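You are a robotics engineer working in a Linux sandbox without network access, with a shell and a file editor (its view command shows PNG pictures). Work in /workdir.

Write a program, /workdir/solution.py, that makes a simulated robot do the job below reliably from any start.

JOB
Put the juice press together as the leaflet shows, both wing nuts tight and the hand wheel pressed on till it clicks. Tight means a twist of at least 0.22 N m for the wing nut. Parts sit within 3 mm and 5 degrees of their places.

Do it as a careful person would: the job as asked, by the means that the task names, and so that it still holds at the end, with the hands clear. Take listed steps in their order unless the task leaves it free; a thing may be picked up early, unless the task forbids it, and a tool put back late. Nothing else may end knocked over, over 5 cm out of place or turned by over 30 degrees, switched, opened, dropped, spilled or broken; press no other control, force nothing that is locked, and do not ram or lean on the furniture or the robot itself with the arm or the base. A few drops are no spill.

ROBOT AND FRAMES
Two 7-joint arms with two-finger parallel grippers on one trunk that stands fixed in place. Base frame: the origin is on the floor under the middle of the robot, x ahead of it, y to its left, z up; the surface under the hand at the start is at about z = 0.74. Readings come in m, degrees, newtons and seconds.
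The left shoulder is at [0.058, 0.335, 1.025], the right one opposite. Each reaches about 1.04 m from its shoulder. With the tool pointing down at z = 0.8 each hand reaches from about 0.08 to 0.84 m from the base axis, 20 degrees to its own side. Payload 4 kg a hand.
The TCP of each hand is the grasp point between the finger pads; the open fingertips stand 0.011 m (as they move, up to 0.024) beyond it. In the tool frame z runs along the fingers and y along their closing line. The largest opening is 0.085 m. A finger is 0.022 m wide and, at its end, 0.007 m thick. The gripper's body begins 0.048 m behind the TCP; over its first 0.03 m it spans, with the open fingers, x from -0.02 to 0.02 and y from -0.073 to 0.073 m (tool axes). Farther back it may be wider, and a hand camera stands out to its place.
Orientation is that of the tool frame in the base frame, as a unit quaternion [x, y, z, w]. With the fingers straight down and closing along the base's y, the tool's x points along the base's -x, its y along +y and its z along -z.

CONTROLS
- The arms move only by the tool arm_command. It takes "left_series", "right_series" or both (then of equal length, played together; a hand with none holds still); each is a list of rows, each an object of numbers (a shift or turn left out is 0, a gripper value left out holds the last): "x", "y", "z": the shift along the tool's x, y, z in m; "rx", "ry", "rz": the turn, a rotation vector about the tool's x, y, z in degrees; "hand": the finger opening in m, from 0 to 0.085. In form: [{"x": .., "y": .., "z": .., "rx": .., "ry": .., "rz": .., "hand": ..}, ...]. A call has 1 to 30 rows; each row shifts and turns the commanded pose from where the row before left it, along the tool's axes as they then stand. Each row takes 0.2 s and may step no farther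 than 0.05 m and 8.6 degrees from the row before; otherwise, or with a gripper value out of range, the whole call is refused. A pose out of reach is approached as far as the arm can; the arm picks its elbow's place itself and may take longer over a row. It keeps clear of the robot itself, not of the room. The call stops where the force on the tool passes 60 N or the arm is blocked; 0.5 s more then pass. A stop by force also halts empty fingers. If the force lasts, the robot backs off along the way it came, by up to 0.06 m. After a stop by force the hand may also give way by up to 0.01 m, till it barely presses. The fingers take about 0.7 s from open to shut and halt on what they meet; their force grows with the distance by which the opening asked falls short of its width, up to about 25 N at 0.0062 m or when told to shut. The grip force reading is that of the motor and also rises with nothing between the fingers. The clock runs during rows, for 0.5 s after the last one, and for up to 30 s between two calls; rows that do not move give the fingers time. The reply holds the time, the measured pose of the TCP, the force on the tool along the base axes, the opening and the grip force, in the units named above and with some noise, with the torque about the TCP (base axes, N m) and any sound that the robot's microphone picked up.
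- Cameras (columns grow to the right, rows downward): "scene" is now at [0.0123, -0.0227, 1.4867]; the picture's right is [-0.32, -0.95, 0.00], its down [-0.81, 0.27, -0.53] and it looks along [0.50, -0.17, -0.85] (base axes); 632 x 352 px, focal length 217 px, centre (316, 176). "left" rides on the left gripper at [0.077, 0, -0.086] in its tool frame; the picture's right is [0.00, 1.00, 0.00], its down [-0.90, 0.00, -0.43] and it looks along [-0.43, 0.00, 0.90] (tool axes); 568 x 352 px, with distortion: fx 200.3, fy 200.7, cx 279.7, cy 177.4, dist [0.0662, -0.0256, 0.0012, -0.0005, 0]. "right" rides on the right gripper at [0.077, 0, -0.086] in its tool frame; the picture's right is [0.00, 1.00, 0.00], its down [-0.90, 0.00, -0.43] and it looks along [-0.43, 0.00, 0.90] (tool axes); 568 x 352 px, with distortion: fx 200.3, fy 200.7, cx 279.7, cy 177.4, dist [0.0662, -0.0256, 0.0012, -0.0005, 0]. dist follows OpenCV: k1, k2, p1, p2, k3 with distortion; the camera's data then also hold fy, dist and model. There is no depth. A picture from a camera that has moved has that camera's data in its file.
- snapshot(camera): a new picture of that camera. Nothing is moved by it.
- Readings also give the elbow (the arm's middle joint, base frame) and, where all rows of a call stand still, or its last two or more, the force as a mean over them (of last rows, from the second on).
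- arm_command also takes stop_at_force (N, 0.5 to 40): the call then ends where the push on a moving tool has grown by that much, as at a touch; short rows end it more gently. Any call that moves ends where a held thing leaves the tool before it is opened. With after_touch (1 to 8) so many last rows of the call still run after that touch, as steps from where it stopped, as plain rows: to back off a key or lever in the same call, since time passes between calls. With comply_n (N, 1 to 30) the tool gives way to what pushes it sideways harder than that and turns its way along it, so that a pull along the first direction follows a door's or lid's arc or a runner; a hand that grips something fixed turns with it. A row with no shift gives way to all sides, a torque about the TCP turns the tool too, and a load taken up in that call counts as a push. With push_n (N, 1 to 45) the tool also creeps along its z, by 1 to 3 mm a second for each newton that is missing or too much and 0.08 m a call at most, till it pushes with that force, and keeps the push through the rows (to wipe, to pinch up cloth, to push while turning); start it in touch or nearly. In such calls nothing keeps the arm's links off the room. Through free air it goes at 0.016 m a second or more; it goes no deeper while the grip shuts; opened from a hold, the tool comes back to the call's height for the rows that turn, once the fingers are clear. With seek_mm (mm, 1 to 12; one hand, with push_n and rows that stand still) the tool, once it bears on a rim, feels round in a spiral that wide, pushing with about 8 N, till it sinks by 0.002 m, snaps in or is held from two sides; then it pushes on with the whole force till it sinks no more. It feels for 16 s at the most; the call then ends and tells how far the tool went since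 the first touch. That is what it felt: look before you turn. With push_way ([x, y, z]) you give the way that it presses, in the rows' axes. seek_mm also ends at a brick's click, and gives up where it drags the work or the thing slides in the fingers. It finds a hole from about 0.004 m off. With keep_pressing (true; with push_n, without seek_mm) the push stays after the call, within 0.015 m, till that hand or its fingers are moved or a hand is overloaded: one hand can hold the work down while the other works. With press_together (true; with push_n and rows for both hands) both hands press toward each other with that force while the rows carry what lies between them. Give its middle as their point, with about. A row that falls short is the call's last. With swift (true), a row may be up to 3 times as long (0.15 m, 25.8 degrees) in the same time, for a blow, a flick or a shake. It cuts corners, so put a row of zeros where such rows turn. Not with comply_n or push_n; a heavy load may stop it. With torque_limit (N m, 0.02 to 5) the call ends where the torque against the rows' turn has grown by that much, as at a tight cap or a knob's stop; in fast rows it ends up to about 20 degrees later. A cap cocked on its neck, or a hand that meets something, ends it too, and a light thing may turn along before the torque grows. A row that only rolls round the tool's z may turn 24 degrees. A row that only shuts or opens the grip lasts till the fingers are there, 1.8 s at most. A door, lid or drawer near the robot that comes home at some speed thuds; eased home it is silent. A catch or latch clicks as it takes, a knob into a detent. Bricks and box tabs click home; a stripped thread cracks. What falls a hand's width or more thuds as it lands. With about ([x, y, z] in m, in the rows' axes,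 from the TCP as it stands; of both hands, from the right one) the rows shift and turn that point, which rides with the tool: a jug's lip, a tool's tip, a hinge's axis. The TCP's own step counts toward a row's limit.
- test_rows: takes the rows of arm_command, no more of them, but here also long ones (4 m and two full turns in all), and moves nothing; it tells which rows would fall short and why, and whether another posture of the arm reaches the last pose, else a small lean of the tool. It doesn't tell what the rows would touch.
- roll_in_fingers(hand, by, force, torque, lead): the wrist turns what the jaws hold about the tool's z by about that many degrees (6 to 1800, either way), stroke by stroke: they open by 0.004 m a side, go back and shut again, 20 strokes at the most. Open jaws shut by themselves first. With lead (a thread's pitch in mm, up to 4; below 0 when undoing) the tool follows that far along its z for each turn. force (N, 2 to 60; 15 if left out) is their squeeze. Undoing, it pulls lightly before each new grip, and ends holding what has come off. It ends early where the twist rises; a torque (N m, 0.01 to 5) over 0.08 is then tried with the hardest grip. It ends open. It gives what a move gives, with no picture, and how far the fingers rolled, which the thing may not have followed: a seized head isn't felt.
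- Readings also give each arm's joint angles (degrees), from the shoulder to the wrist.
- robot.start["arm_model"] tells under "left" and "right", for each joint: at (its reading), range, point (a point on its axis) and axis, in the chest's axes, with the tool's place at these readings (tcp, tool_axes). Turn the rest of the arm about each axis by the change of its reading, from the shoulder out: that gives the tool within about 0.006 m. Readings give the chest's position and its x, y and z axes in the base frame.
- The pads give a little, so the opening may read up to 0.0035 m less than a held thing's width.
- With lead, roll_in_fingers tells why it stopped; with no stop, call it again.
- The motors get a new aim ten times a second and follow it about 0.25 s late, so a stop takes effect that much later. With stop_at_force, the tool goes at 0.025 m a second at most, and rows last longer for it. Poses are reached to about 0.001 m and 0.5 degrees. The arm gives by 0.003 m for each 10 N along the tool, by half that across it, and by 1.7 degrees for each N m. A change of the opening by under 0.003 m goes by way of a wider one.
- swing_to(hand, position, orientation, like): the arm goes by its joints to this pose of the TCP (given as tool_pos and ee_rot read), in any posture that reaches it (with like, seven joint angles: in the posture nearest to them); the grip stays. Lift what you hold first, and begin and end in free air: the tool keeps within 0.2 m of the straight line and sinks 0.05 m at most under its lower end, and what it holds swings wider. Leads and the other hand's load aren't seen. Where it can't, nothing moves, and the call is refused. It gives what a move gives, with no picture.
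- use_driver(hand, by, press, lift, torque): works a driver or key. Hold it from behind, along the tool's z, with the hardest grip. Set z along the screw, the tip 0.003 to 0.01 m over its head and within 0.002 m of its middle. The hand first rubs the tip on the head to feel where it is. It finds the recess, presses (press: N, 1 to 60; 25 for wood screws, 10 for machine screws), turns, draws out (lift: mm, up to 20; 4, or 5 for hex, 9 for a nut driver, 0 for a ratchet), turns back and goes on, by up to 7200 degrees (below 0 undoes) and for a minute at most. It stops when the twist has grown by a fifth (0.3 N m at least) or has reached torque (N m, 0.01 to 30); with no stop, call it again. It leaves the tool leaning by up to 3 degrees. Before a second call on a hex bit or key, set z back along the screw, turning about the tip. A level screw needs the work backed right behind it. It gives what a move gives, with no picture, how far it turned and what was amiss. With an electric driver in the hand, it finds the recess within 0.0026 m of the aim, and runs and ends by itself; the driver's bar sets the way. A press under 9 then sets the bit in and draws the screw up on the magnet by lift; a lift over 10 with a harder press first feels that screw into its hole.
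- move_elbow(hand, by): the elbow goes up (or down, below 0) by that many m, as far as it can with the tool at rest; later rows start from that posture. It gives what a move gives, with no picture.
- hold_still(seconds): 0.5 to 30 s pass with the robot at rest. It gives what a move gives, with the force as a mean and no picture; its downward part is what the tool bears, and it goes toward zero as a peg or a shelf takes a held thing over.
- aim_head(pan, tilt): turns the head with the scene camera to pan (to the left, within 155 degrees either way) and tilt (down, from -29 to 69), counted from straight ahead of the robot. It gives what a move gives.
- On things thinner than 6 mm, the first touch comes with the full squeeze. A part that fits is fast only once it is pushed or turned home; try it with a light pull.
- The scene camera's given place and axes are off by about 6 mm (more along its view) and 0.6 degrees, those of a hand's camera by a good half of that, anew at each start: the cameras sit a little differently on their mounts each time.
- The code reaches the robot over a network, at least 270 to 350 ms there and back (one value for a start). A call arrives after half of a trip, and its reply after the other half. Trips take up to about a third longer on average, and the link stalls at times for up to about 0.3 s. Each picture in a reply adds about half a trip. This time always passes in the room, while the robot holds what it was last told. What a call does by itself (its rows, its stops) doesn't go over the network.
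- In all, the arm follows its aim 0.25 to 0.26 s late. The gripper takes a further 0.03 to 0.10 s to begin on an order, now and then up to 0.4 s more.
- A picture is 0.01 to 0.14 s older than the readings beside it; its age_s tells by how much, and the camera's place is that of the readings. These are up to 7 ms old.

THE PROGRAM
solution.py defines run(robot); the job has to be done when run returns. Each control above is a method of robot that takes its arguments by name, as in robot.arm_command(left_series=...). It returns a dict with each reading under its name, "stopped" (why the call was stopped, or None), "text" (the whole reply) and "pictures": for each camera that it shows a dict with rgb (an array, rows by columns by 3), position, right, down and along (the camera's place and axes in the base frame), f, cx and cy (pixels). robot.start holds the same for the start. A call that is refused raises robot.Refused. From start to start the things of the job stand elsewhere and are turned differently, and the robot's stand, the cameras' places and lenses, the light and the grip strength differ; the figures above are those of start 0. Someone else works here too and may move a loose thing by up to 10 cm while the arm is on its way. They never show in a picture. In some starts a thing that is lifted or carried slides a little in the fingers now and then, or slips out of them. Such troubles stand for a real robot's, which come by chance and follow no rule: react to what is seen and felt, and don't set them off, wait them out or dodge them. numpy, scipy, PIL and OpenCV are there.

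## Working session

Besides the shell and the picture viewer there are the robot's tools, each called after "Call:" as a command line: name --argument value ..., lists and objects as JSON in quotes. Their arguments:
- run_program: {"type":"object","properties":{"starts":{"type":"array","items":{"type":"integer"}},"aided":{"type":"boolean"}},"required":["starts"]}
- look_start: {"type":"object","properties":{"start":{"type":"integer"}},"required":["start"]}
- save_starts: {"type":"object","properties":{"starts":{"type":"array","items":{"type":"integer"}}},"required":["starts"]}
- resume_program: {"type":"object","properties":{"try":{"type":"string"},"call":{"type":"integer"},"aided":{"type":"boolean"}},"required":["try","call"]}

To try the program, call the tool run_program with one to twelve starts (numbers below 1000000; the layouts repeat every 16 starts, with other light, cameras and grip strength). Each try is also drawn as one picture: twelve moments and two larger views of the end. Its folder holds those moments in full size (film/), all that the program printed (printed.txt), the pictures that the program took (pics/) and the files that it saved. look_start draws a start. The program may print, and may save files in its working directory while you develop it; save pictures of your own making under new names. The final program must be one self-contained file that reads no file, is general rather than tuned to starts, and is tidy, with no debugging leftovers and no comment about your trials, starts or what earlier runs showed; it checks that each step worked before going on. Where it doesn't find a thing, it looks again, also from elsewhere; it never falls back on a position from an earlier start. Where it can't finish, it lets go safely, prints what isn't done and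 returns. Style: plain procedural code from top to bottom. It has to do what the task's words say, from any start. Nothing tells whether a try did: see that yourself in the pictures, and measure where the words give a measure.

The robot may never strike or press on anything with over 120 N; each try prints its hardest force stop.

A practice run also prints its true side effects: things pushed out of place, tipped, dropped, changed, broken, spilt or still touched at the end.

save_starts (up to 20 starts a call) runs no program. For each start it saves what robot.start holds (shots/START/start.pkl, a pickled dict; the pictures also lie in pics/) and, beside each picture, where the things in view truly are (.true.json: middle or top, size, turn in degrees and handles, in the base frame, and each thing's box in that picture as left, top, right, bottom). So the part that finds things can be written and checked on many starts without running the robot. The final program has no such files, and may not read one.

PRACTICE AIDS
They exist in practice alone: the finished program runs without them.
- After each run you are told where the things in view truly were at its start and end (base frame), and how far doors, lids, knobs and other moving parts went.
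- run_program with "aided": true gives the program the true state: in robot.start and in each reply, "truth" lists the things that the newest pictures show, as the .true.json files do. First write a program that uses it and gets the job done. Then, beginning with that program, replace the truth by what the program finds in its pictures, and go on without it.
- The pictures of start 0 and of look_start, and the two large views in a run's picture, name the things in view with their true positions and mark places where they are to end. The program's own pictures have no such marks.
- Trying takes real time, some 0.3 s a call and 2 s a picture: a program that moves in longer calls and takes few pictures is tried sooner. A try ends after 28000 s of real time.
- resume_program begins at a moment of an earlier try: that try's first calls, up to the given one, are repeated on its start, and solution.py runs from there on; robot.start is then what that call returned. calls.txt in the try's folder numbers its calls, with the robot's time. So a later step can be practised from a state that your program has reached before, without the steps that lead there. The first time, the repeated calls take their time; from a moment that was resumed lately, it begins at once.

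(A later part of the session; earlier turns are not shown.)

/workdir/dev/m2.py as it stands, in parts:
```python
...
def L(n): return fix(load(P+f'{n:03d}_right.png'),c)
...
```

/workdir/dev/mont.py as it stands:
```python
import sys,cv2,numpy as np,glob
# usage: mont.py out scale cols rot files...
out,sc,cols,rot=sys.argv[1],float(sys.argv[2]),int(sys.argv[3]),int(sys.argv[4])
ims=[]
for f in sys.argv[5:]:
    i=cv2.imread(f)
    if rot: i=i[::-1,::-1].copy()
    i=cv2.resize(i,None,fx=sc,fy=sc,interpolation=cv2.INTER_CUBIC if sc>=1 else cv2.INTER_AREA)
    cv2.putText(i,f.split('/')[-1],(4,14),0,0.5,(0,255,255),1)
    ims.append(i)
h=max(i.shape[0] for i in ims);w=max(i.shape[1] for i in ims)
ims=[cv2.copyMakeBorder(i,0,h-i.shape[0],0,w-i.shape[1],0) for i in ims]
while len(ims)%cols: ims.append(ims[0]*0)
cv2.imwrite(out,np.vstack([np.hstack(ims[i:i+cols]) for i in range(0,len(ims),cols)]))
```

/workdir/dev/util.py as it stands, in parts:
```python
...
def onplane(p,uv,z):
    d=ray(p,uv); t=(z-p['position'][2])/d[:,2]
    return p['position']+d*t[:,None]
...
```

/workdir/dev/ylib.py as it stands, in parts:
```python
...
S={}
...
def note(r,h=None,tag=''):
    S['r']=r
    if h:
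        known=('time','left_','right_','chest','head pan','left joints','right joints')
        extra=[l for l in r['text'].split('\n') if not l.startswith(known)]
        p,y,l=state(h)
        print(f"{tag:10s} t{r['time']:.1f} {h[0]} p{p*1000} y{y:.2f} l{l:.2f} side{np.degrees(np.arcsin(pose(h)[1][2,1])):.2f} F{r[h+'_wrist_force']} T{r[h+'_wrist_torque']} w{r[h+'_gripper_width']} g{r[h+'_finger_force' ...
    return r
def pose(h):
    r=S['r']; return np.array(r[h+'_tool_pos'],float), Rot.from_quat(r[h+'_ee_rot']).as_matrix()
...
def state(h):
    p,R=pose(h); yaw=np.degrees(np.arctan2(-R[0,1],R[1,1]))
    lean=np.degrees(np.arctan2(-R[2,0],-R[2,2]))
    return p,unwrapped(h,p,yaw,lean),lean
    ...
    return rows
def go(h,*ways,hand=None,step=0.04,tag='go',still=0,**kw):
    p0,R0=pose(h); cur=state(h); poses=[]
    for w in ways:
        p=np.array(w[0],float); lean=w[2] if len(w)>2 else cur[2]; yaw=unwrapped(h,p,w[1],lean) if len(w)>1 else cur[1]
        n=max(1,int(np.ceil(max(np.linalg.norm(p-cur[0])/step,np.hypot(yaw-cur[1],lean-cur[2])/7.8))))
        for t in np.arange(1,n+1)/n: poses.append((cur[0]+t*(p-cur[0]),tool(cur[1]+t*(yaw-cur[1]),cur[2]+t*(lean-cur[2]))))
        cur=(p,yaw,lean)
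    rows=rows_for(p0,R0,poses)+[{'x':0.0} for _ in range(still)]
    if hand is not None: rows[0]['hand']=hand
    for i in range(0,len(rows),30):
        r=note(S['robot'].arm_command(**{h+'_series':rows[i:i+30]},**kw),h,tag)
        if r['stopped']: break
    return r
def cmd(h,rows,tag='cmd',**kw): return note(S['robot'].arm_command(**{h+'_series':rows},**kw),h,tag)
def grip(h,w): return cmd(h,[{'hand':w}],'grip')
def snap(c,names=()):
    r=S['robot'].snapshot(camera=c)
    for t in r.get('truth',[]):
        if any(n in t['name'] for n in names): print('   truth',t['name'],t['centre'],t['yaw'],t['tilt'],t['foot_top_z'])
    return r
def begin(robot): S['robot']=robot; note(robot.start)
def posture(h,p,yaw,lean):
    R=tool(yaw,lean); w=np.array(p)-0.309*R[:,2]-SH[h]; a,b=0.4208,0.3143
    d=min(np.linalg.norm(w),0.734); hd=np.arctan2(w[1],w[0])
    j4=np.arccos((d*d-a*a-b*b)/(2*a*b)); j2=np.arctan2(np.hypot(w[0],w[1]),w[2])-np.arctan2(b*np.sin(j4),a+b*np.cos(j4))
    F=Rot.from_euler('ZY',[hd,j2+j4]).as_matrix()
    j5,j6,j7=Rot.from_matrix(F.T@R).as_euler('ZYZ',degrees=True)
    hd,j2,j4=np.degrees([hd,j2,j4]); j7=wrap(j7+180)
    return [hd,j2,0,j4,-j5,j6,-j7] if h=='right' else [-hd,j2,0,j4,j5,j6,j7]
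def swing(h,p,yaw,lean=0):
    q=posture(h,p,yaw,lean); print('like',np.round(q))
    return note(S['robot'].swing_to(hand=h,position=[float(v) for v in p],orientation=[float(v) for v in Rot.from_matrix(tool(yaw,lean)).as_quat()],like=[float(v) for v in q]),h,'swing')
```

```bash
cd /workdir; cat runs/005*/printed.txt | grep -v "oak stave \[0.[56][0-9]*, 0.[012][0-9]*, 0.802"
```

```text
like [-42.   2.   0.  95.  -0.  83.  12.]
swing      t7.4 r p[ 299.8 -550.1 1100. ] y149.98 l0.08 side0.14 F[-0.6, -0.4, 0.3] T[0.0, -0.02, 0.02] w0.0852 g0.0 q[-35   2   8  95   0  84  13]  
like [ 29.  15.   0. 109.   0.  57.   1.]
swing      t16.6 l p[382.4 156.4 950.2] y149.87 l0.05 side0.25 F[0.0, 0.9, 0.1] T[-0.01, 0.03, 0.0] w0.0851 g0.0 q[ 27  14  -1 109   0  57   2]  
go         t18.2 l p[383.2 157.7 818.6] y149.73 l0.28 side-0.16 F[1.1, 0.0, 0.2] T[-0.04, -0.02, -0.01] w0.0502 g0.0 q[ 27  28  -1 119   2  32   1]  
zero       t19.1 l p[383.2 157.8 819.1] y149.87 l0.17 side-0.19 F[0.6, -0.1, -1.3] T[0.0, 0.0, -0.01] w0.0502 g0.0 q[ 27  28  -1 120   2  32   1]  
zero       t20.2 l p[383.2 157.8 819. ] y149.87 l0.17 side-0.19 F[-0.4, -0.5, 0.9] T[0.02, 0.01, 0.02] w0.0502 g0.0 q[ 27  28  -1 120   2  32   1]  
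again      t21.2 l p[381.5 157.5 820.1] y150.46 l-0.27 side-0.31 F[-0.3, -0.3, 0.6] T[0.0, 0.03, -0.02] w0.0502 g0.0 q[ 28  28  -1 120   2  32   0]  
again      t22.2 l p[381.8 156.6 820.1] y149.87 l0.05 side0.25 F[0.1, 0.0, 1.2] T[0.0, -0.03, 0.01] w0.0502 g0.1 q[ 27  28  -2 120   1  32   1]  
go         t23.7 l p[381.5 156.5 773.2] y149.84 l0.16 side0.28 F[0.0, 0.1, -0.2] T[0.03, 0.0, 0.02] w0.0502 g0.0 q[ 27  35  -1 122   1  24   1]  
grip       t25.1 l p[381.5 156.5 773.7] y149.84 l0.05 side0.25 F[1.0, 0.0, -0.6] T[0.0, 0.0, 0.01] w0.0216 g42.8 q[ 27  35  -1 122   1  24   1]  
   truth drain plate [0.381, 0.156, 0.755] 49.0 0 [0.74, 0.77]
go         t27.5 l p[381.6 157.9 869.3] y149.84 l0.17 side-0.19 F[0.3, -0.2, 0.0] T[0.04, -0.01, 0.04] w0.0216 g42.7 q[ 27  22  -2 116   1  42   1]  
   truth drain plate [0.382, 0.158, 0.851] 49.0 0 [0.835, 0.866]
go         t30.8 l p[ 521.3 -108.8  840.3] y180.11 l0.00 side0.11 F[0.7, -0.1, -0.9] T[0.05, 0.01, -0.02] w0.0216 g42.9 q[ 46  55   7  57  -6  68 -40]  
go         t31.8 l p[ 521.3 -108.3  829.9] y180.11 l-0.11 side0.11 F[-0.2, 0.0, -1.0] T[-0.01, -0.01, 0.04] w0.0216 g43.1 q[ 46  55   7  58  -6  67 -40]  
   truth drain plate [0.521, -0.108, 0.811] 79.0 0 [0.796, 0.826]
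go         t34.5 l p[ 520.7 -107.9  801.7] y180.11 l-0.11 side0.11 F[0.5, 0.1, 0.6] T[-0.02, 0.03, 0.0] w0.0216 g42.6 q[ 46  57   6  60  -6  64 -40] stopped in row 2 (left hand): the force on the tool changed by as much as was asked; the commanded pose now lies on the row's line, as far along as the tool got ["stopped in row 2 (left hand): the force on the tool changed by as much as was asked; the commanded pose now lies on the row's line, as far along as the tool got"]
grip       t35.8 l p[ 520.7 -107.8  801.6] y180.11 l0.00 side0.11 F[0.1, -0.4, 0.4] T[0.01, 0.0, 0.01] w0.041 g0.0 q[ 46  57   6  60  -6  64 -40]  
go         t38.1 l p[380.  -50.6 900.2] y169.67 l0.02 side-0.23 F[-0.4, -0.1, 0.4] T[-0.02, 0.05, 0.0] w0.041 g0.0 q[ 52  33   4  89  -2  58 -38]  
   truth drain plate [0.521, -0.108, 0.783] 79.0 0 [0.768, 0.798]
go         t41.9 l p[462.6 283.6 810.6] y170.24 l0.02 side-0.23 F[-0.2, -0.5, -0.7] T[0.0, -0.01, -0.01] w0.041 g0.1 q[ 11  33   7 113  -6  35   9]  
go         t43.0 l p[462.5 284.  785.4] y170.24 l-0.14 side0.33 F[-1.2, 0.1, -0.3] T[0.0, 0.01, 0.02] w0.041 g0.1 q[ 10  36   5 114  -7  30  10]  
grip       t44.3 l p[462.7 283.9 785.5] y170.13 l-0.14 side0.33 F[-0.8, 0.1, 0.2] T[0.04, -0.01, -0.01] w0.0141 g42.5 q[ 10  36   5 114  -7  30  10]  
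   truth juice strainer [0.463, 0.284, 0.757] 99.0 0 [0.74, 0.774]
go         t49.1 l p[ 411.8 -108.9  837.9] y89.92 l-0.16 side-0.32 F[0.7, 0.2, 1.2] T[0.02, 0.04, 0.02] w0.0141 g42.8 q[ 44  46 -14  78  12  57  30]  
   truth juice strainer [0.412, -0.109, 0.81] 18.0 0 [0.793, 0.827]
go         t50.6 l p[ 413.7 -107.   828.6] y90.16 l0.41 side0.08 F[-0.1, 0.7, -0.9] T[-0.01, -0.05, -0.01] w0.0141 g43.1 q[ 44  48 -14  78  12  57  30]  
go         t52.7 l p[ 413.5 -108.7  807.4] y90.00 l-0.08 side0.24 F[-0.1, 0.2, 0.5] T[0.0, 0.0, 0.03] w0.0141 g43.4 q[ 43  49 -14  79  13  54  30] stopped in row 1 (left hand): the force on the tool changed by as much as was asked; the commanded pose now lies on the row's line, as far along as the tool got ["stopped in row 1 (left hand): the force on the tool changed by as much as was asked; the commanded pose now lies on the row's line, as far along as the tool got"]
grip       t54.0 l p[ 413.5 -108.7  807.3] y90.00 l-0.16 side0.32 F[-0.1, 1.1, -0.2] T[0.02, -0.02, 0.01] w0.0304 g0.0 q[ 43  49 -14  79  13  54  30]  
go         t55.6 l p[ 413.3 -109.   900.4] y89.92 l0.16 side0.00 F[0.3, 0.3, -0.2] T[0.0, -0.02, 0.01] w0.0304 g0.1 q[ 43  43 -15  73  11  66  31]  
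   truth juice strainer [0.413, -0.109, 0.779] 18.0 0 [0.762, 0.796]
go         t57.5 l p[ 413.7 -108.   998.8] y90.00 l0.08 side-0.08 F[0.6, 0.1, -0.4] T[0.04, 0.02, -0.03] w0.0304 g0.0 q[ 43  38 -16  62  10  81  32]  
go         t61.7 l p[631.5  48.5 886.7] y197.83 l0.04 side0.23 F[0.2, 0.1, 0.2] T[0.03, 0.04, -0.02] w0.0304 g0.1 q[ 29  52   8  54  -6  74 -40]  
go         t62.7 l p[632.7  47.2 878.9] y197.83 l-0.10 side0.13 F[-0.2, 0.4, 0.0] T[-0.06, -0.01, -0.01] w0.0304 g0.0 q[ 29  53   8  54  -6  74 -41]  
go         t64.3 l p[631.8  48.3 856.9] y197.83 l-0.17 side-0.32 F[-0.8, 0.1, -0.2] T[0.03, -0.01, 0.0] w0.0304 g0.0 q[ 29  54   8  56  -6  71 -41]  
grip       t65.7 l p[631.9  48.  857.8] y198.06 l-0.07 side-0.45 F[0.6, 1.1, 1.9] T[-0.01, 0.0, -0.02] w0.024 g43.3 q[ 29  54   8  55  -6  71 -41]  
go         t67.1 l p[632.3  49.  970.3] y198.19 l0.23 side-0.04 F[0.1, -0.6, 0.1] T[0.02, 0.03, -0.02] w0.024 g42.7 q[ 29  50   8  42  -6  88 -42]  
go         t73.0 l p[ 520.2 -172.1  900.3] y269.35 l-0.00 side0.16 F[0.0, 0.7, -0.4] T[0.01, 0.01, 0.03] w0.024 g42.6 q[  52   61   19   34  -16   87 -131]  
go         t74.0 l p[ 521.4 -169.5  895.7] y270.32 l0.08 side0.08 F[-0.5, 0.8, 1.0] T[0.03, -0.02, 0.01] w0.024 g42.7 q[  52   61   19   35  -16   86 -132]  
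go         t76.1 l p[ 520.1 -170.8  886.9] y270.16 l0.08 side0.08 F[-0.3, -0.6, 0.3] T[-0.02, 0.02, -0.01] w0.024 g42.3 q[  52   61   19   36  -16   85 -132] stopped in row 1 (left hand): the force on the tool changed by as much as was asked; the commanded pose now lies on the row's line, as far along as the tool got ["stopped in row 1 (left hand): the force on the tool changed by as much as was asked; the commanded pose now lies on the row's line, as far along as the tool got"]
seek       t81.3 l p[ 520.2 -172.3  873.8] y270.16 l-0.57 side0.08 F[0.2, 0.1, 0.1] T[0.01, -0.06, 0.01] w0.024 g42.3 q[  53   62   19   36  -16   84 -132] stopped in row 3 (left hand): it sank and bears again, or is held from two sides; the commanded pose is now the measured one ['the left tool went since the first touch: [-0.0004, -0.0021, -0.013]', 'stopped in row 3 (left hand): it sank and bears again, or is held from two sides; the commanded pose is now the measured one']
grip       t82.6 l p[ 520.1 -172.3  873.7] y270.16 l-0.57 side0.08 F[0.5, -0.3, 0.5] T[-0.01, 0.0, 0.02] w0.0306 g0.0 q[  53   62   19   36  -16   84 -132]  
go         t84.1 l p[ 520.7 -169.6  969.3] y270.16 l0.08 side0.08 F[0.4, 0.4, 0.3] T[0.0, 0.01, -0.01] w0.0306 g0.0 q[  50   61   19   20  -16  100 -134]  
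   truth oak stave [0.52, -0.172, 0.818] 0.0 0 [0.768, 0.868]
go         t86.2 l p[ 485.7  -86.1 1041.2] y270.16 l0.08 side0.08 F[-1.4, 0.0, 0.3] T[0.0, 0.0, 0.01] w0.0306 g0.0 q[  52   42   20   47  -13   93 -128]  
go         t89.7 l p[571.  238.4 886.2] y197.61 l0.10 side-0.13 F[0.9, 0.4, 0.7] T[-0.01, -0.02, -0.03] w0.0306 g0.1 q[ 13  37   5  85  -4  58 -25]  
go         t90.8 l p[571.  237.3 879.2] y197.61 l0.10 side-0.13 F[-0.3, -0.4, 0.9] T[0.0, 0.0, 0.02] w0.0306 g0.1 q[ 13  37   5  85  -4  58 -25]  
go         t92.5 l p[570.6 238.4 858.1] y198.17 l0.10 side-0.13 F[-0.1, -0.3, 0.0] T[-0.03, 0.01, 0.02] w0.0306 g0.0 q[ 13  39   5  87  -4  54 -25]  
grip       t93.9 l p[570.7 238.5 858.2] y198.17 l0.10 side-0.13 F[-0.5, -0.4, 0.0] T[-0.01, 0.01, 0.02] w0.0238 g42.5 q[ 13  39   5  87  -4  54 -25]  
go         t95.3 l p[569.7 238.5 970.3] y198.06 l-0.21 side0.15 F[-0.8, -0.2, -0.9] T[0.01, 0.0, -0.01] w0.0238 g42.8 q[ 13  31   6  78  -3  71 -26]  
go         t101.6 l p[521.2 -46.6 900.8] y89.68 l0.00 side0.00 F[-0.1, 0.7, 0.1] T[-0.03, -0.02, 0.0] w0.0238 g43.1 q[ 30  47 -18  64  14  71  42]  
go         t102.6 l p[520.3 -46.8 893.8] y90.16 l0.08 side0.08 F[-0.4, -0.2, -0.1] T[-0.01, 0.01, 0.03] w0.0238 g43.1 q[ 31  48 -18  65  14  70  42]  
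go         t105.0 l p[520.9 -46.9 874.2] y90.32 l-0.16 side0.16 F[-0.4, -0.2, 0.3] T[-0.04, 0.01, 0.02] w0.0238 g43.0 q[ 30  49 -18  66  14  67  41] stopped in row 2 (left hand): the force on the tool changed by as much as was asked; the commanded pose now lies on the row's line, as far along as the tool got ["stopped in row 2 (left hand): the force on the tool changed by as much as was asked; the commanded pose now lies on the row's line, as far along as the tool got"]
grip       t106.2 l p[520.8 -46.9 874. ] y90.32 l-0.16 side0.16 F[0.8, -0.3, 0.6] T[0.02, 0.01, 0.05] w0.0309 g0.1 q[ 30  49 -18  66  14  67  41]  
go         t107.6 l p[520.1 -46.5 970.4] y89.68 l-0.16 side-0.16 F[-1.5, 0.1, -0.6] T[-0.01, 0.03, 0.0] w0.0309 g0.0 q[ 31  44 -19  57  13  80  43]  
   truth oak stave [0.52, -0.047, 0.818] -180.0 0 [0.768, 0.868]
   truth oak stave [0.52, -0.172, 0.818] 0.0 0 [0.768, 0.868]
go         t109.5 l p[ 485.5  -22.9 1039.9] y89.84 l0.24 side-0.08 F[0.8, 0.1, -0.1] T[-0.03, 0.02, -0.02] w0.0309 g0.1 q[ 30  36 -20  59  12  87  43]  
go         t112.3 l p[581.8 199.4 884.9] y107.98 l0.03 side0.16 F[0.4, 0.1, 1.5] T[-0.03, 0.05, -0.03] w0.0217 g0.0 q[  6  40 -14  80  10  61  50]  
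go         t113.3 l p[582.9 200.  880.1] y107.98 l0.03 side0.16 F[0.5, 0.5, -0.5] T[-0.01, 0.0, -0.01] w0.0217 g0.0 q[  6  41 -14  80  10  60  50]  
go         t115.3 l p[583.5 199.9 850.8] y107.98 l0.13 side-0.19 F[-0.8, -0.3, -0.7] T[0.04, 0.01, 0.01] w0.0217 g0.0 q[  6  43 -13  82  11  56  50]  
grip       t116.7 l p[583.2 199.7 850.9] y107.98 l-0.03 side-0.16 F[0.4, 0.0, 0.7] T[-0.01, -0.01, 0.02] w0.0099 g43.0 q[  6  43 -13  82  11  56  50]  
go         t118.1 l p[582.1 201.  969.3] y107.98 l-0.03 side-0.16 F[0.4, 0.4, -0.8] T[-0.04, 0.03, 0.04] w0.0099 g43.3 q[  6  35 -15  73   9  73  52]  
go         t123.0 l p[ 581.5 -108.5  901. ] y89.68 l0.08 side0.08 F[-0.6, 0.0, -0.8] T[-0.02, 0.0, -0.01] w0.0099 g43.4 q[ 36  62 -17  32  15  88  46]  
go         t124.1 l p[ 583.7 -108.5  887.8] y90.32 l0.08 side0.08 F[-0.4, -0.3, 0.5] T[-0.03, 0.01, 0.01] w0.0099 g42.8 q[ 36  63 -17  33  15  86  45]  
go         t126.7 l p[ 582.5 -110.2  866.5] y90.16 l-0.08 side-0.24 F[-0.8, -0.3, 0.5] T[-0.07, 0.04, 0.0] w0.0099 g42.3 q[ 36  63 -17  36  15  82  44] stopped in row 2 (left hand): the force on the tool changed by as much as was asked; the commanded pose now lies on the row's line, as far along as the tool got ["stopped in row 2 (left hand): the force on the tool changed by as much as was asked; the commanded pose now lies on the row's line, as far along as the tool got"]
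grip       t127.9 l p[ 582.8 -109.7  866.2] y90.16 l-0.00 side-0.16 F[-0.7, -0.3, 0.2] T[0.01, 0.03, -0.02] w0.02 g0.1 q[ 36  63 -17  36  15  82  44]  
go         t129.3 l p[ 582.8 -108.6  971. ] y89.68 l-0.32 side-0.16 F[-0.7, 0.7, 0.1] T[-0.02, 0.03, -0.02] w0.02 g0.0 q[ 38  63 -16  16  15 101  48]  
   truth oak stave [0.52, -0.047, 0.818] -180.0 0 [0.768, 0.868]
   truth oak stave [0.582, -0.109, 0.818] -90.0 0 [0.768, 0.868]
   truth oak stave [0.52, -0.172, 0.818] 0.0 0 [0.768, 0.868]
go         t132.1 l p[ 516.4  -55.9 1038.8] y90.16 l0.00 side0.16 F[-0.2, 0.4, 0.8] T[0.02, 0.02, 0.01] w0.02 g0.0 q[ 33  44 -18  45  13  93  44]  
go         t135.4 l p[594.7 163.7 886.3] y107.98 l0.28 side0.20 F[-0.1, -0.6, 0.0] T[-0.01, 0.01, -0.03] w0.0217 g0.0 q[ 10  43 -14  74  11  64  47]  
go         t136.4 l p[594.7 162.8 879.2] y107.98 l-0.03 side-0.16 F[-0.3, 0.1, -0.6] T[0.04, -0.01, -0.01] w0.0217 g0.1 q[ 10  43 -14  76  11  62  47]  
go         t138.4 l p[595.2 161.7 851.8] y107.98 l-0.03 side-0.16 F[0.0, -0.3, 0.3] T[-0.02, -0.01, 0.01] w0.0217 g0.1 q[ 10  45 -14  77  11  59  46]  
grip       t139.8 l p[595.3 161.6 852. ] y107.98 l-0.03 side-0.16 F[0.7, 0.2, -0.3] T[0.04, 0.0, 0.01] w0.0101 g43.0 q[ 10  45 -14  77  11  59  46]  
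go         t141.5 l p[595.5 161.7 969.9] y107.50 l0.09 side0.07 F[1.1, -0.3, 0.1] T[0.0, -0.02, 0.06] w0.0101 g43.0 q[ 10  39 -15  66  10  76  49]  
go         t145.7 l p[ 460.9 -108.6  901.1] y90.32 l-0.08 side-0.24 F[0.0, -1.0, 0.2] T[0.01, 0.02, -0.02] w0.0101 g42.2 q[ 38  47 -20  65  15  70  33]  
go         t146.8 l p[ 458.4 -107.8  888.1] y89.84 l0.16 side0.32 F[0.5, -1.4, -0.6] T[0.02, 0.02, 0.02] w0.0101 g43.3 q[ 38  48 -20  66  15  69  33]  
go         t149.3 l p[ 458.  -108.8  868.1] y89.84 l-0.73 side-0.08 F[-0.1, -0.5, 1.2] T[-0.01, 0.0, 0.01] w0.0101 g42.6 q[ 38  48 -20  68  16  65  32] stopped in row 2 (left hand): the force on the tool changed by as much as was asked; the commanded pose now lies on the row's line, as far along as the tool got ["stopped in row 2 (left hand): the force on the tool changed by as much as was asked; the commanded pose now lies on the row's line, as far along as the tool got"]
grip       t150.5 l p[ 458.2 -107.9  868.2] y89.84 l-0.24 side-0.24 F[0.0, 0.2, -0.1] T[-0.02, -0.04, -0.01] w0.0194 g0.0 q[ 38  48 -19  68  16  66  32]  
go         t151.9 l p[ 458.2 -109.5  969.4] y90.08 l0.08 side0.24 F[-0.2, 0.2, 0.0] T[-0.01, -0.01, -0.01] w0.0194 g0.2 q[ 39  44 -20  57  14  81  34]  
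   truth oak stave [0.52, -0.047, 0.818] -180.0 0 [0.768, 0.868]
   truth oak stave [0.582, -0.109, 0.818] -90.0 0 [0.768, 0.868]
   truth oak stave [0.458, -0.109, 0.818] -90.0 0 [0.768, 0.868]
   truth oak stave [0.52, -0.172, 0.818] 0.0 0 [0.768, 0.868]
go         t153.7 l p[ 454.4  -54.2 1038.8] y90.16 l-0.00 side-0.32 F[0.5, -0.5, -0.8] T[0.02, -0.01, 0.02] w0.0194 g0.0 q[ 34  36 -21  60  12  86  38]  
go         t157.3 l p[606.7 122.9 884.5] y107.66 l0.19 side0.14 F[-0.2, 0.7, -0.3] T[0.0, 0.04, 0.0] w0.022 g0.1 q[ 13  46 -15  68  12  67  44]  
go         t159.0 l p[608.4 124.  879.7] y107.66 l0.19 side0.14 F[-0.4, 0.6, -0.1] T[0.01, 0.03, 0.02] w0.022 g0.0 q[ 13  47 -15  68  12  66  44]  
go         t161.0 l p[607.7 123.7 851.5] y108.23 l-0.41 side-0.02 F[0.4, 0.4, 1.2] T[-0.02, -0.02, 0.0] w0.022 g0.0 q[ 13  48 -14  71  12  62  43]  
grip       t162.4 l p[607.8 123.7 851.8] y108.23 l-0.41 side-0.02 F[-0.3, 0.0, 0.1] T[-0.01, 0.0, 0.0] w0.0101 g42.5 q[ 13  48 -15  71  12  62  43]  
go         t164.1 l p[605.5 122.9 970.5] y107.66 l0.09 side0.07 F[-0.5, 0.1, -0.9] T[0.02, 0.0, 0.0] w0.0101 g42.6 q[ 14  42 -16  60  11  79  45]  
go         t168.3 l p[577.3 -76.5 899.4] y120.15 l0.06 side-0.10 F[0.5, -0.2, -0.8] T[0.0, 0.0, -0.02] w0.0101 g43.0 q[ 34  57 -13  43  11  81  17]  
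go         t169.4 l p[574.3 -77.9 888. ] y120.15 l0.11 side-0.20 F[-1.0, -0.1, -0.4] T[0.01, -0.03, -0.02] w0.0101 g42.9 q[ 34  57 -13  45  11  79  16]  
go         t171.5 l p[574.3 -77.9 883.3] y120.16 l-0.00 side0.00 F[0.5, -1.1, 0.9] T[-0.06, 0.01, -0.01] w0.0101 g43.5 q[ 34  57 -13  46  11  78  17] stopped in row 1 (left hand): the force on the tool changed by as much as was asked; the commanded pose now lies on the row's line, as far along as the tool got ["stopped in row 1 (left hand): the force on the tool changed by as much as was asked; the commanded pose now lies on the row's line, as far along as the tool got"]
seek       t189.9 l p[575.4 -79.2 870.2] y119.33 l0.35 side0.07 F[-2.9, 2.1, 8.7] T[0.2, 0.25, 0.04] w0.0101 g43.0 q[ 34  58 -12  45  11  78  17]  ['the left tool went since the first touch: [0.0013, -0.0013, -0.0003]']
grip       t191.6 l p[575.5 -79.4 870. ] y119.43 l0.40 side0.23 F[0.0, 0.9, -0.3] T[-0.01, 0.01, 0.01] w0.0194 g0.1 q[ 34  58 -12  45  11  78  18]  
go         t193.0 l p[574.  -77.6 965.9] y120.41 l-0.14 side-0.21 F[0.5, 0.3, -1.5] T[0.0, 0.02, 0.01] w0.0194 g0.2 q[ 35  55 -12  35  10  90  18]  
   truth oak stave [0.52, -0.047, 0.818] -180.0 0 [0.768, 0.868]
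   truth oak stave [0.582, -0.109, 0.818] -90.0 0 [0.768, 0.868]
   truth oak stave [0.458, -0.109, 0.818] -90.0 0 [0.768, 0.868]
   truth oak stave [0.574, -0.079, 0.818] -60.0 0 [0.768, 0.868]
   truth oak stave [0.52, -0.172, 0.818] 0.0 0 [0.768, 0.868]
go         t195.7 l p[ 512.   -40.1 1038.6] y120.41 l-0.14 side-0.21 F[0.3, 0.1, -0.6] T[0.0, 0.02, 0.01] w0.0194 g0.0 q[ 34  40 -13  50   9  90  16]  
```

```bash
cd /workdir; python3 - <<'EOF'
import sys;sys.path.insert(0,'dev')
from m2 import *
a=onplane(L(79),[(312.8,164.5),(278.2,194)],0.761);print(a,a.mean(0),np.degrees(np.arctan2(*(a[1]-a[0])[1::-1])))
a=onplane(L(6),[(257.7,239),(243,253.3)],0.761);print(a,a.mean(0),np.degrees(np.arctan2(*(a[1]-a[0])[1::-1])))
print(tri([L(79),L(83),L(88)],[(312.8,164.5),(310,172.3),(264.5,168)]),tri([L(79),L(83),L(88)],[(278.2,194),(277,196.5),(295.5,193)]))
a=onplane(L(63),[(275,149),(305,160),(314,192),(285,220),(253,207),(245,177)],0.762);print(a.mean(0),np.linalg.norm(a-a.mean(0),axis=1),np.degrees(np.arctan2(*(a-a.mean(0)).T[1::-1])))
EOF
python3 - <<'EOF'
s=open('/workdir/dev/ylib.py').read()
s=s.replace("""def go(h,*ways,hand=None,step=0.04,tag='go',still=0,**kw):
    p0,R0=pose(h); cur=state(h); poses=[]""","""def blend(h,p,R,k=0.35):
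    pm,Rm=pose(h)
    S[h]=(p+k*(pm-p),R@Rot.from_rotvec(k*Rot.from_matrix(R.T@Rm).as_rotvec()).as_matrix())
def shift(h,d,n=1,tag='shift',**kw):
    d=pose(h)[1].T@np.array(d,float)/n
    return cmd(h,[dict(x=float(d[0]),y=float(d[1]),z=float(d[2]))]*n,tag,**kw)
def settle(h,p): return shift(h,np.array(p)-pose(h)[0],tag='settle')
def go(h,*ways,hand=None,step=0.04,tag='go',still=0,**kw):
    p0,R0=S.get(h) or pose(h); cur=state(h); poses=[]""")
s=s.replace("""        if r['stopped']: break
    return r""","""        if r['stopped']: break
    blend(h,*poses[-1],1 if r['stopped'] else 0.35)
    return r""")
s=s.replace("def cmd(h,rows,tag='cmd',**kw): return note","def cmd(h,rows,tag='cmd',**kw): S[h]=None; return note")
s=s.replace("q=posture(h,p,yaw,lean); print('like',np.round(q))","q=posture(h,p,yaw,lean); S[h]=None")
s=s.replace("known=('time',","known=('stopped in row','time',").replace("r['stopped'] or ''","(r['stopped'] or '').split('; the commanded')[0].replace('the force on the tool changed by as much as was asked','TOUCH')")
open('/workdir/dev/ylib.py','w').write(s)
EOF
cat dev/ylib.py > solution.py; cat >> solution.py <<'EOF'
B=np.array([0.5204,-0.1088,0]); Z=np.array([0,0,1.])
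def u(a): return np.array([np.cos(np.radians(a)),np.sin(np.radians(a)),0])
def run(robot):
    begin(robot)
    swing('left',[0.3,0.5,1.1],210)
    h='right'
    H=np.array([0.6427,-0.4815,0]); y=222.41
    swing(h,H+Z*0.95,y); snap(h)
    go(h,(H+Z*0.865,y,0),hand=0.045); settle(h,H+Z*0.86)
    shift(h,-Z*0.029,stop_at_force=5)
    grip(h,0.0); snap(h,['head'])
    go(h,(H+Z*0.9,y,0),still=4); snap(h,['head'])
    go(h,(np.array([0.56,-0.42,1.0]),240,0),(np.array([0.52,-0.35,1.05]),270,0),(B+Z*1.05,270,0),(B+Z*0.975,270,0),step=0.03)
    settle(h,B+Z*0.965); snap(h,['head']); snap('scene',['head'])
    r=shift(h,-Z*0.042,2,stop_at_force=6)
    if r[h+'_tool_pos'][2]>0.94: cmd(h,[{'x':0.0}]*3,'seek',push_n=10,seek_mm=3)
    grip(h,0.05)
    go(h,(B+Z*1.03,270,0)); snap(h,['head'])
    N=np.array([0.4188,-0.6045,0]); y=130.5
    go(h,(np.array([0.45,-0.4,1.03]),200,0),(N+Z*0.9,y,0),(N+Z*0.80,y,0),hand=0.034); snap(h); settle(h,N+Z*0.79)
    shift(h,-Z*0.035,stop_at_force=5)
    shift(h,Z*0.0025)
    grip(h,0.0); snap(h)
    K=B+u(-90)*0.112
    go(h,(N+Z*1.0,y,0),(K+Z*1.0,90,0),(K+Z*0.97,90,0)); settle(h,K+Z*0.965); snap(h)
    r=shift(h,-Z*0.02,stop_at_force=4); snap(h)
    for i in range(5):
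        cmd(h,[{'rz':15.0}]*4,'turn',push_n=4,torque_limit=0.2)
    snap(h)
    grip(h,0.04)
    shift(h,Z*0.04); snap(h)
EOF
```

```text
[[ 0.4289 -0.6162  0.761 ]
 [ 0.4086 -0.5925  0.761 ]] [ 0.4188 -0.6044  0.761 ] 130.51284133872258
[[ 0.4024 -0.0659  0.761 ]
 [ 0.3803 -0.0429  0.761 ]] [ 0.3914 -0.0544  0.761 ] 133.75737779890628
[ 0.4296 -0.617   0.7579] [ 0.4083 -0.5924  0.7591]
[ 0.3909 -0.4984  0.762 ] [0.0259 0.0257 0.0259 0.0265 0.0256 0.0258] [   7.4565  -46.5102 -102.7262 -171.1973  130.7749   78.4166]
```

Call:
run_program --starts '[1]' --aided true

```text
start 1: the program ran to its end; ended at 68 s after 39 calls; force stops 0; side effects: none; picture: runs/006_start1/film.png
truly, at the start (base frame, m): drain plate middle [0.382, 0.157, 0.755], turned 49.0 degrees; juice strainer middle [0.463, 0.284, 0.757], turned 99.0 degrees; oak stave middle [0.571, 0.238, 0.802], turned -72.0 degrees; oak stave middle [0.583, 0.2, 0.802], turned -72.0 degrees; oak stave middle [0.595, 0.162, 0.802], turned -72.0 degrees; oak stave middle [0.607, 0.124, 0.802], turned -72.0 degrees; oak stave middle [0.62, 0.086, 0.802], turned -72.0 degrees; oak stave middle [0.632, 0.048, 0.802], turned -72.0 degrees; oak stave middle [0.637, 0.26, 0.802], turned -72.0 degrees; oak stave middle [0.649, 0.221, 0.802], turned -72.0 degrees; oak stave middle [0.662, 0.183, 0.802], turned -72.0 degrees; oak stave middle [0.674, 0.145, 0.802], turned -72.0 degrees; oak stave middle [0.686, 0.107, 0.802], turned -72.0 degrees; oak stave middle [0.699, 0.069, 0.802], turned -72.0 degrees; basket hoop middle [0.406, -0.276, 0.749], turned -8.0 degrees; press head middle [0.642, -0.483, 0.798], turned -138.0 degrees
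truly, at the end (base frame, m): drain plate middle [0.382, 0.157, 0.755], turned 49.0 degrees; juice strainer middle [0.463, 0.284, 0.757], turned 99.0 degrees; oak stave middle [0.571, 0.238, 0.802], turned -72.0 degrees; oak stave middle [0.583, 0.2, 0.802], turned -72.0 degrees; oak stave middle [0.595, 0.162, 0.802], turned -72.0 degrees; oak stave middle [0.607, 0.124, 0.802], turned -72.0 degrees; oak stave middle [0.62, 0.086, 0.802], turned -72.0 degrees; oak stave middle [0.632, 0.048, 0.802], turned -72.0 degrees; oak stave middle [0.637, 0.26, 0.802], turned -72.0 degrees; oak stave middle [0.649, 0.221, 0.802], turned -72.0 degrees; oak stave middle [0.662, 0.183, 0.802], turned -72.0 degrees; oak stave middle [0.674, 0.145, 0.802], turned -72.0 degrees; oak stave middle [0.686, 0.107, 0.802], turned -72.0 degrees; oak stave middle [0.699, 0.069, 0.802], turned -72.0 degrees; basket hoop middle [0.406, -0.276, 0.749], turned -8.0 degrees; press head middle [0.521, -0.11, 0.898], turned -90.0 degrees
0.4, 0.5] T[0.03, -0.02, -0.02] w0.035 g0.2 q[-28  42  14 106 -17  34   3]  
grip       t47.3 r p[ 418.6 -604.2  765.4] y130.46 l0.10 side0.05 F[-0.2, -0.2, 0.8] T[-0.03, 0.0, 0.0] w0.0189 g43.4 q[-28  42  14 106 -17  34   3]  
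go         t52.3 r p[ 518.7 -221.4  995.4] y90.49 l-0.32 side0.00 F[-1.0, -0.1, -0.9] T[0.02, 0.1, -0.03] w0.0 g31.4 q[ 25  25  18  85  -8  71 -96] stopped in row 17 (right hand): the held thing left the tool ['heard: thud']
settle     t53.3 r p[ 519.8 -221.1  966.2] y90.65 l-0.24 side-0.08 F[-0.3, 0.0, 0.7] T[-0.04, -0.01, -0.03] w0.0 g30.9 q[ 25  26  18  88  -8  67 -95]  
shift      t55.2 r p[ 519.1 -221.1  959.9] y90.65 l-0.24 side-0.08 F[-0.2, -0.4, 1.1] T[0.0, 0.02, 0.0] w0.0 g31.3 q[ 25  27  18  89  -8  66 -95] stopped in row 1 (right hand): TOUCH 
turn       t58.1 r p[ 520.4 -221.7  959.9] y30.74 l0.33 side-0.09 F[0.2, -0.4, 3.8] T[0.03, 0.0, -0.01] w0.0 g31.0 q[  34   28   32   90  -16   67 -148]  
turn       t60.6 r p[ 519.7 -221.6  959.9] y330.82 l0.33 side0.09 F[-1.7, -0.1, 5.3] T[-0.01, 0.06, 0.02] w0.0 g31.3 q[  57   52   89   90  -52   88 -177]  
turn       t61.8 r p[ 520.2 -223.1  959.9] y317.91 l0.64 side0.25 F[2.2, -0.4, 4.3] T[0.0, -0.06, -0.01] w0.0 g31.0 q[  53   72  115   91  -70  113 -177]  ['right hand out of reach, approached as far as the arm can: row 1 (row 1: joint 6, 7 at its end (1 is at the shoulder); short by 0.0 m and 2.0 degrees)']
turn       t63.0 r p[ 518.9 -222.   959.7] y317.91 l0.39 side0.27 F[0.4, -0.2, 3.3] T[0.03, 0.0, -0.01] w0.0 g31.5 q[  52   75  119   91  -73  117 -175]  ['right hand out of reach, approached as far as the arm can: row 1 (row 1: joint 6, 7 at its end (1 is at the shoulder); short by 0.0 m and 15.0 degrees)']
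turn       t64.3 r p[ 518.9 -222.   959.7] y317.91 l0.39 side0.27 F[0.1, 0.3, 2.0] T[0.02, -0.05, -0.03] w0.0 g30.8 q[  52   75  119   91  -73  117 -175]  ['right hand out of reach, approached as far as the arm can: row 1 (row 1: joint 6, 7 at its end (1 is at the shoulder); short by 0.0 m and 15.0 degrees)']
grip       t66.2 r p[ 519.  -221.8  958.7] y317.91 l0.43 side0.16 F[-0.5, 0.3, 0.2] T[0.02, 0.0, 0.0] w0.0398 g0.0 q[  52   75  119   91  -73  117 -175]  
shift      t67.2 r p[ 518.2 -223.2  968. ] y317.91 l0.39 side0.27 F[0.3, -0.3, 0.2] T[-0.02, 0.05, 0.01] w0.0398 g0.1 q[  52   74  119   90  -72  118 -175]  ['right hand out of reach, approached as far as the arm can: row 1 (row 1: joint 6, 7 at its end (1 is at the shoulder); short by 0.03 m and 0.0 degrees)']
```

```bash
cd /workdir; cat runs/006*/printed.txt; ls runs/006*/pics/*.png
```

```text
swing      t8.9 l p[ 299.8  500.3 1100.1] y210.02 l-0.00 side0.00 F[-0.3, -0.3, 0.6] T[0.02, 0.02, -0.02] w0.0851 g0.1 q[-32  -3   3  99   0  84   6]  
swing      t14.2 r p[ 642.8 -481.8  950.3] y222.31 l-0.11 side0.04 F[-0.2, 0.0, -0.4] T[-0.01, 0.04, 0.03] w0.0852 g0.0 q[-15  44   0  58   0  78  57]  
go         t16.0 r p[ 643.1 -481.5  864.9] y222.31 l-0.11 side0.04 F[-0.2, -0.1, 1.1] T[0.0, -0.04, -0.01] w0.0454 g0.0 q[-15  48   0  66   0  66  57]  
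settle     t17.0 r p[ 643.3 -481.6  859.2] y222.31 l-0.11 side0.04 F[-0.1, -0.5, -0.5] T[0.0, -0.02, -0.02] w0.0454 g0.1 q[-15  49   0  66   0  65  57]  
shift      t19.0 r p[ 641.8 -481.3  829.9] y222.31 l-0.11 side0.04 F[0.7, 0.6, 0.1] T[-0.05, 0.01, -0.01] w0.0454 g0.1 q[-15  51   0  68   0  61  57]  
grip       t20.4 r p[ 642.  -481.5  830.7] y222.31 l-0.11 side0.04 F[0.9, -0.4, 0.0] T[-0.05, -0.06, 0.03] w0.026 g42.8 q[-15  51   0  68   0  61  57]  
   truth press head [0.641, -0.482, 0.798] -138.0 0 [0.74, 0.856]
go         t22.9 r p[ 642.3 -480.8  899.2] y222.31 l-0.04 side-0.11 F[0.0, 0.1, -5.6] T[0.0, -0.05, -0.01] w0.026 g42.6 q[-15  47   0  63   0  71  57]  
   truth press head [0.641, -0.481, 0.867] -138.0 0 [0.808, 0.926]
go         t28.4 r p[ 518.9 -109.4  975.9] y270.32 l0.16 side-0.00 F[-0.6, 0.1, -4.6] T[-0.01, -0.01, -0.02] w0.026 g42.7 q[ 15  32 -18  78  10  72  57]  
settle     t29.4 r p[ 520.5 -108.5  964.2] y270.32 l0.08 side-0.08 F[0.8, -0.3, -4.9] T[0.02, 0.05, -0.01] w0.026 g43.4 q[ 15  32 -18  79  10  70  57]  
   truth press head [0.52, -0.11, 0.932] -90.0 0 [0.873, 0.991]
   truth press head [0.52, -0.11, 0.932] -90.0 0 [0.873, 0.991]
shift      t32.8 r p[ 520.4 -108.9  930.8] y270.32 l0.08 side-0.24 F[0.3, 0.5, -4.3] T[-0.19, 0.02, -0.02] w0.026 g42.5 q[ 15  34 -17  82  11  65  56] stopped in row 2 (right hand): TOUCH 
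grip       t34.2 r p[ 520.4 -108.8  930.9] y270.32 l0.08 side-0.24 F[0.1, 0.3, 0.2] T[0.02, -0.01, 0.0] w0.0502 g0.0 q[ 15  34 -17  82  11  65  56]  
go         t35.7 r p[ 520.4 -109.  1029.4] y269.68 l-0.08 side0.08 F[-0.7, -0.6, -0.6] T[0.0, 0.01, 0.0] w0.0502 g0.1 q[ 15  30 -18  71   9  80  57]  
   truth press head [0.521, -0.11, 0.898] -90.0 0 [0.84, 0.956]
go         t41.1 r p[ 419.1 -605.   801.2] y130.46 l0.10 side0.05 F[0.1, -0.7, 1.3] T[0.01, 0.0, 0.01] w0.035 g0.0 q[-27  38  16 104 -16  40   2]  
settle     t42.6 r p[ 418.8 -604.3  790. ] y130.46 l0.10 side0.05 F[-0.2, 0.1, -0.2] T[0.02, 0.01, -0.01] w0.035 g0.1 q[-27  39  16 105 -16  38   2]  
shift      t44.9 r p[ 418.5 -604.2  763.1] y130.46 l0.10 side0.05 F[0.0, 0.4, 0.7] T[-0.01, -0.03, -0.03] w0.035 g0.0 q[-28  42  14 106 -17  34   4] stopped in row 1 (right hand): TOUCH 
shift      t45.9 r p[ 418.7 -604.3  765.4] y130.46 l-0.00 side0.00 F[0.0, -0.4, 0.5] T[0.03, -0.02, -0.02] w0.035 g0.2 q[-28  42  14 106 -17  34   3]  
grip       t47.3 r p[ 418.6 -604.2  765.4] y130.46 l0.10 side0.05 F[-0.2, -0.2, 0.8] T[-0.03, 0.0, 0.0] w0.0189 g43.4 q[-28  42  14 106 -17  34   3]  
go         t52.3 r p[ 518.7 -221.4  995.4] y90.49 l-0.32 side0.00 F[-1.0, -0.1, -0.9] T[0.02, 0.1, -0.03] w0.0 g31.4 q[ 25  25  18  85  -8  71 -96] stopped in row 17 (right hand): the held thing left the tool ['heard: thud']
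settle     t53.3 r p[ 519.8 -221.1  966.2] y90.65 l-0.24 side-0.08 F[-0.3, 0.0, 0.7] T[-0.04, -0.01, -0.03] w0.0 g30.9 q[ 25  26  18  88  -8  67 -95]  
shift      t55.2 r p[ 519.1 -221.1  959.9] y90.65 l-0.24 side-0.08 F[-0.2, -0.4, 1.1] T[0.0, 0.02, 0.0] w0.0 g31.3 q[ 25  27  18  89  -8  66 -95] stopped in row 1 (right hand): TOUCH 
turn       t58.1 r p[ 520.4 -221.7  959.9] y30.74 l0.33 side-0.09 F[0.2, -0.4, 3.8] T[0.03, 0.0, -0.01] w0.0 g31.0 q[  34   28   32   90  -16   67 -148]  
turn       t60.6 r p[ 519.7 -221.6  959.9] y330.82 l0.33 side0.09 F[-1.7, -0.1, 5.3] T[-0.01, 0.06, 0.02] w0.0 g31.3 q[  57   52   89   90  -52   88 -177]  
turn       t61.8 r p[ 520.2 -223.1  959.9] y317.91 l0.64 side0.25 F[2.2, -0.4, 4.3] T[0.0, -0.06, -0.01] w0.0 g31.0 q[  53   72  115   91  -70  113 -177]  ['right hand out of reach, approached as far as the arm can: row 1 (row 1: joint 6, 7 at its end (1 is at the shoulder); short by 0.0 m and 2.0 degrees)']
turn       t63.0 r p[ 518.9 -222.   959.7] y317.91 l0.39 side0.27 F[0.4, -0.2, 3.3] T[0.03, 0.0, -0.01] w0.0 g31.5 q[  52   75  119   91  -73  117 -175]  ['right hand out of reach, approached as far as the arm can: row 1 (row 1: joint 6, 7 at its end (1 is at the shoulder); short by 0.0 m and 15.0 degrees)']
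turn       t64.3 r p[ 518.9 -222.   959.7] y317.91 l0.39 side0.27 F[0.1, 0.3, 2.0] T[0.02, -0.05, -0.03] w0.0 g30.8 q[  52   75  119   91  -73  117 -175]  ['right hand out of reach, approached as far as the arm can: row 1 (row 1: joint 6, 7 at its end (1 is at the shoulder); short by 0.0 m and 15.0 degrees)']
grip       t66.2 r p[ 519.  -221.8  958.7] y317.91 l0.43 side0.16 F[-0.5, 0.3, 0.2] T[0.02, 0.0, 0.0] w0.0398 g0.0 q[  52   75  119   91  -73  117 -175]  
shift      t67.2 r p[ 518.2 -223.2  968. ] y317.91 l0.39 side0.27 F[0.3, -0.3, 0.2] T[-0.02, 0.05, 0.01] w0.0398 g0.1 q[  52   74  119   90  -72  118 -175]  ['right hand out of reach, approached as far as the arm can: row 1 (row 1: joint 6, 7 at its end (1 is at the shoulder); short by 0.03 m and 0.0 degrees)']
runs/006_start1/pics/000_left.png
runs/006_start1/pics/000_right.png
runs/006_start1/pics/000_scene.png
runs/006_start1/pics/005_right.png
runs/006_start1/pics/011_right.png
runs/006_start1/pics/013_right.png
runs/006_start1/pics/017_right.png
runs/006_start1/pics/018_scene.png
runs/006_start1/pics/023_right.png
runs/006_start1/pics/026_right.png
runs/006_start1/pics/032_right.png
runs/006_start1/pics/036_right.png
runs/006_start1/pics/038_right.png
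runs/006_start1/pics/045_right.png
runs/006_start1/pics/049_right.png
```

```bash
cd /workdir; P=runs/006_start1/pics; python3 dev/mont.py pics/a.png 1.4 2 0 $P/0{11,17,23,26,32,36}_right.png; python3 dev/mont.py pics/b.png 1 2 0 runs/006_start1/film/{05,08,09,11}*.png
```

```text
(no output)
```

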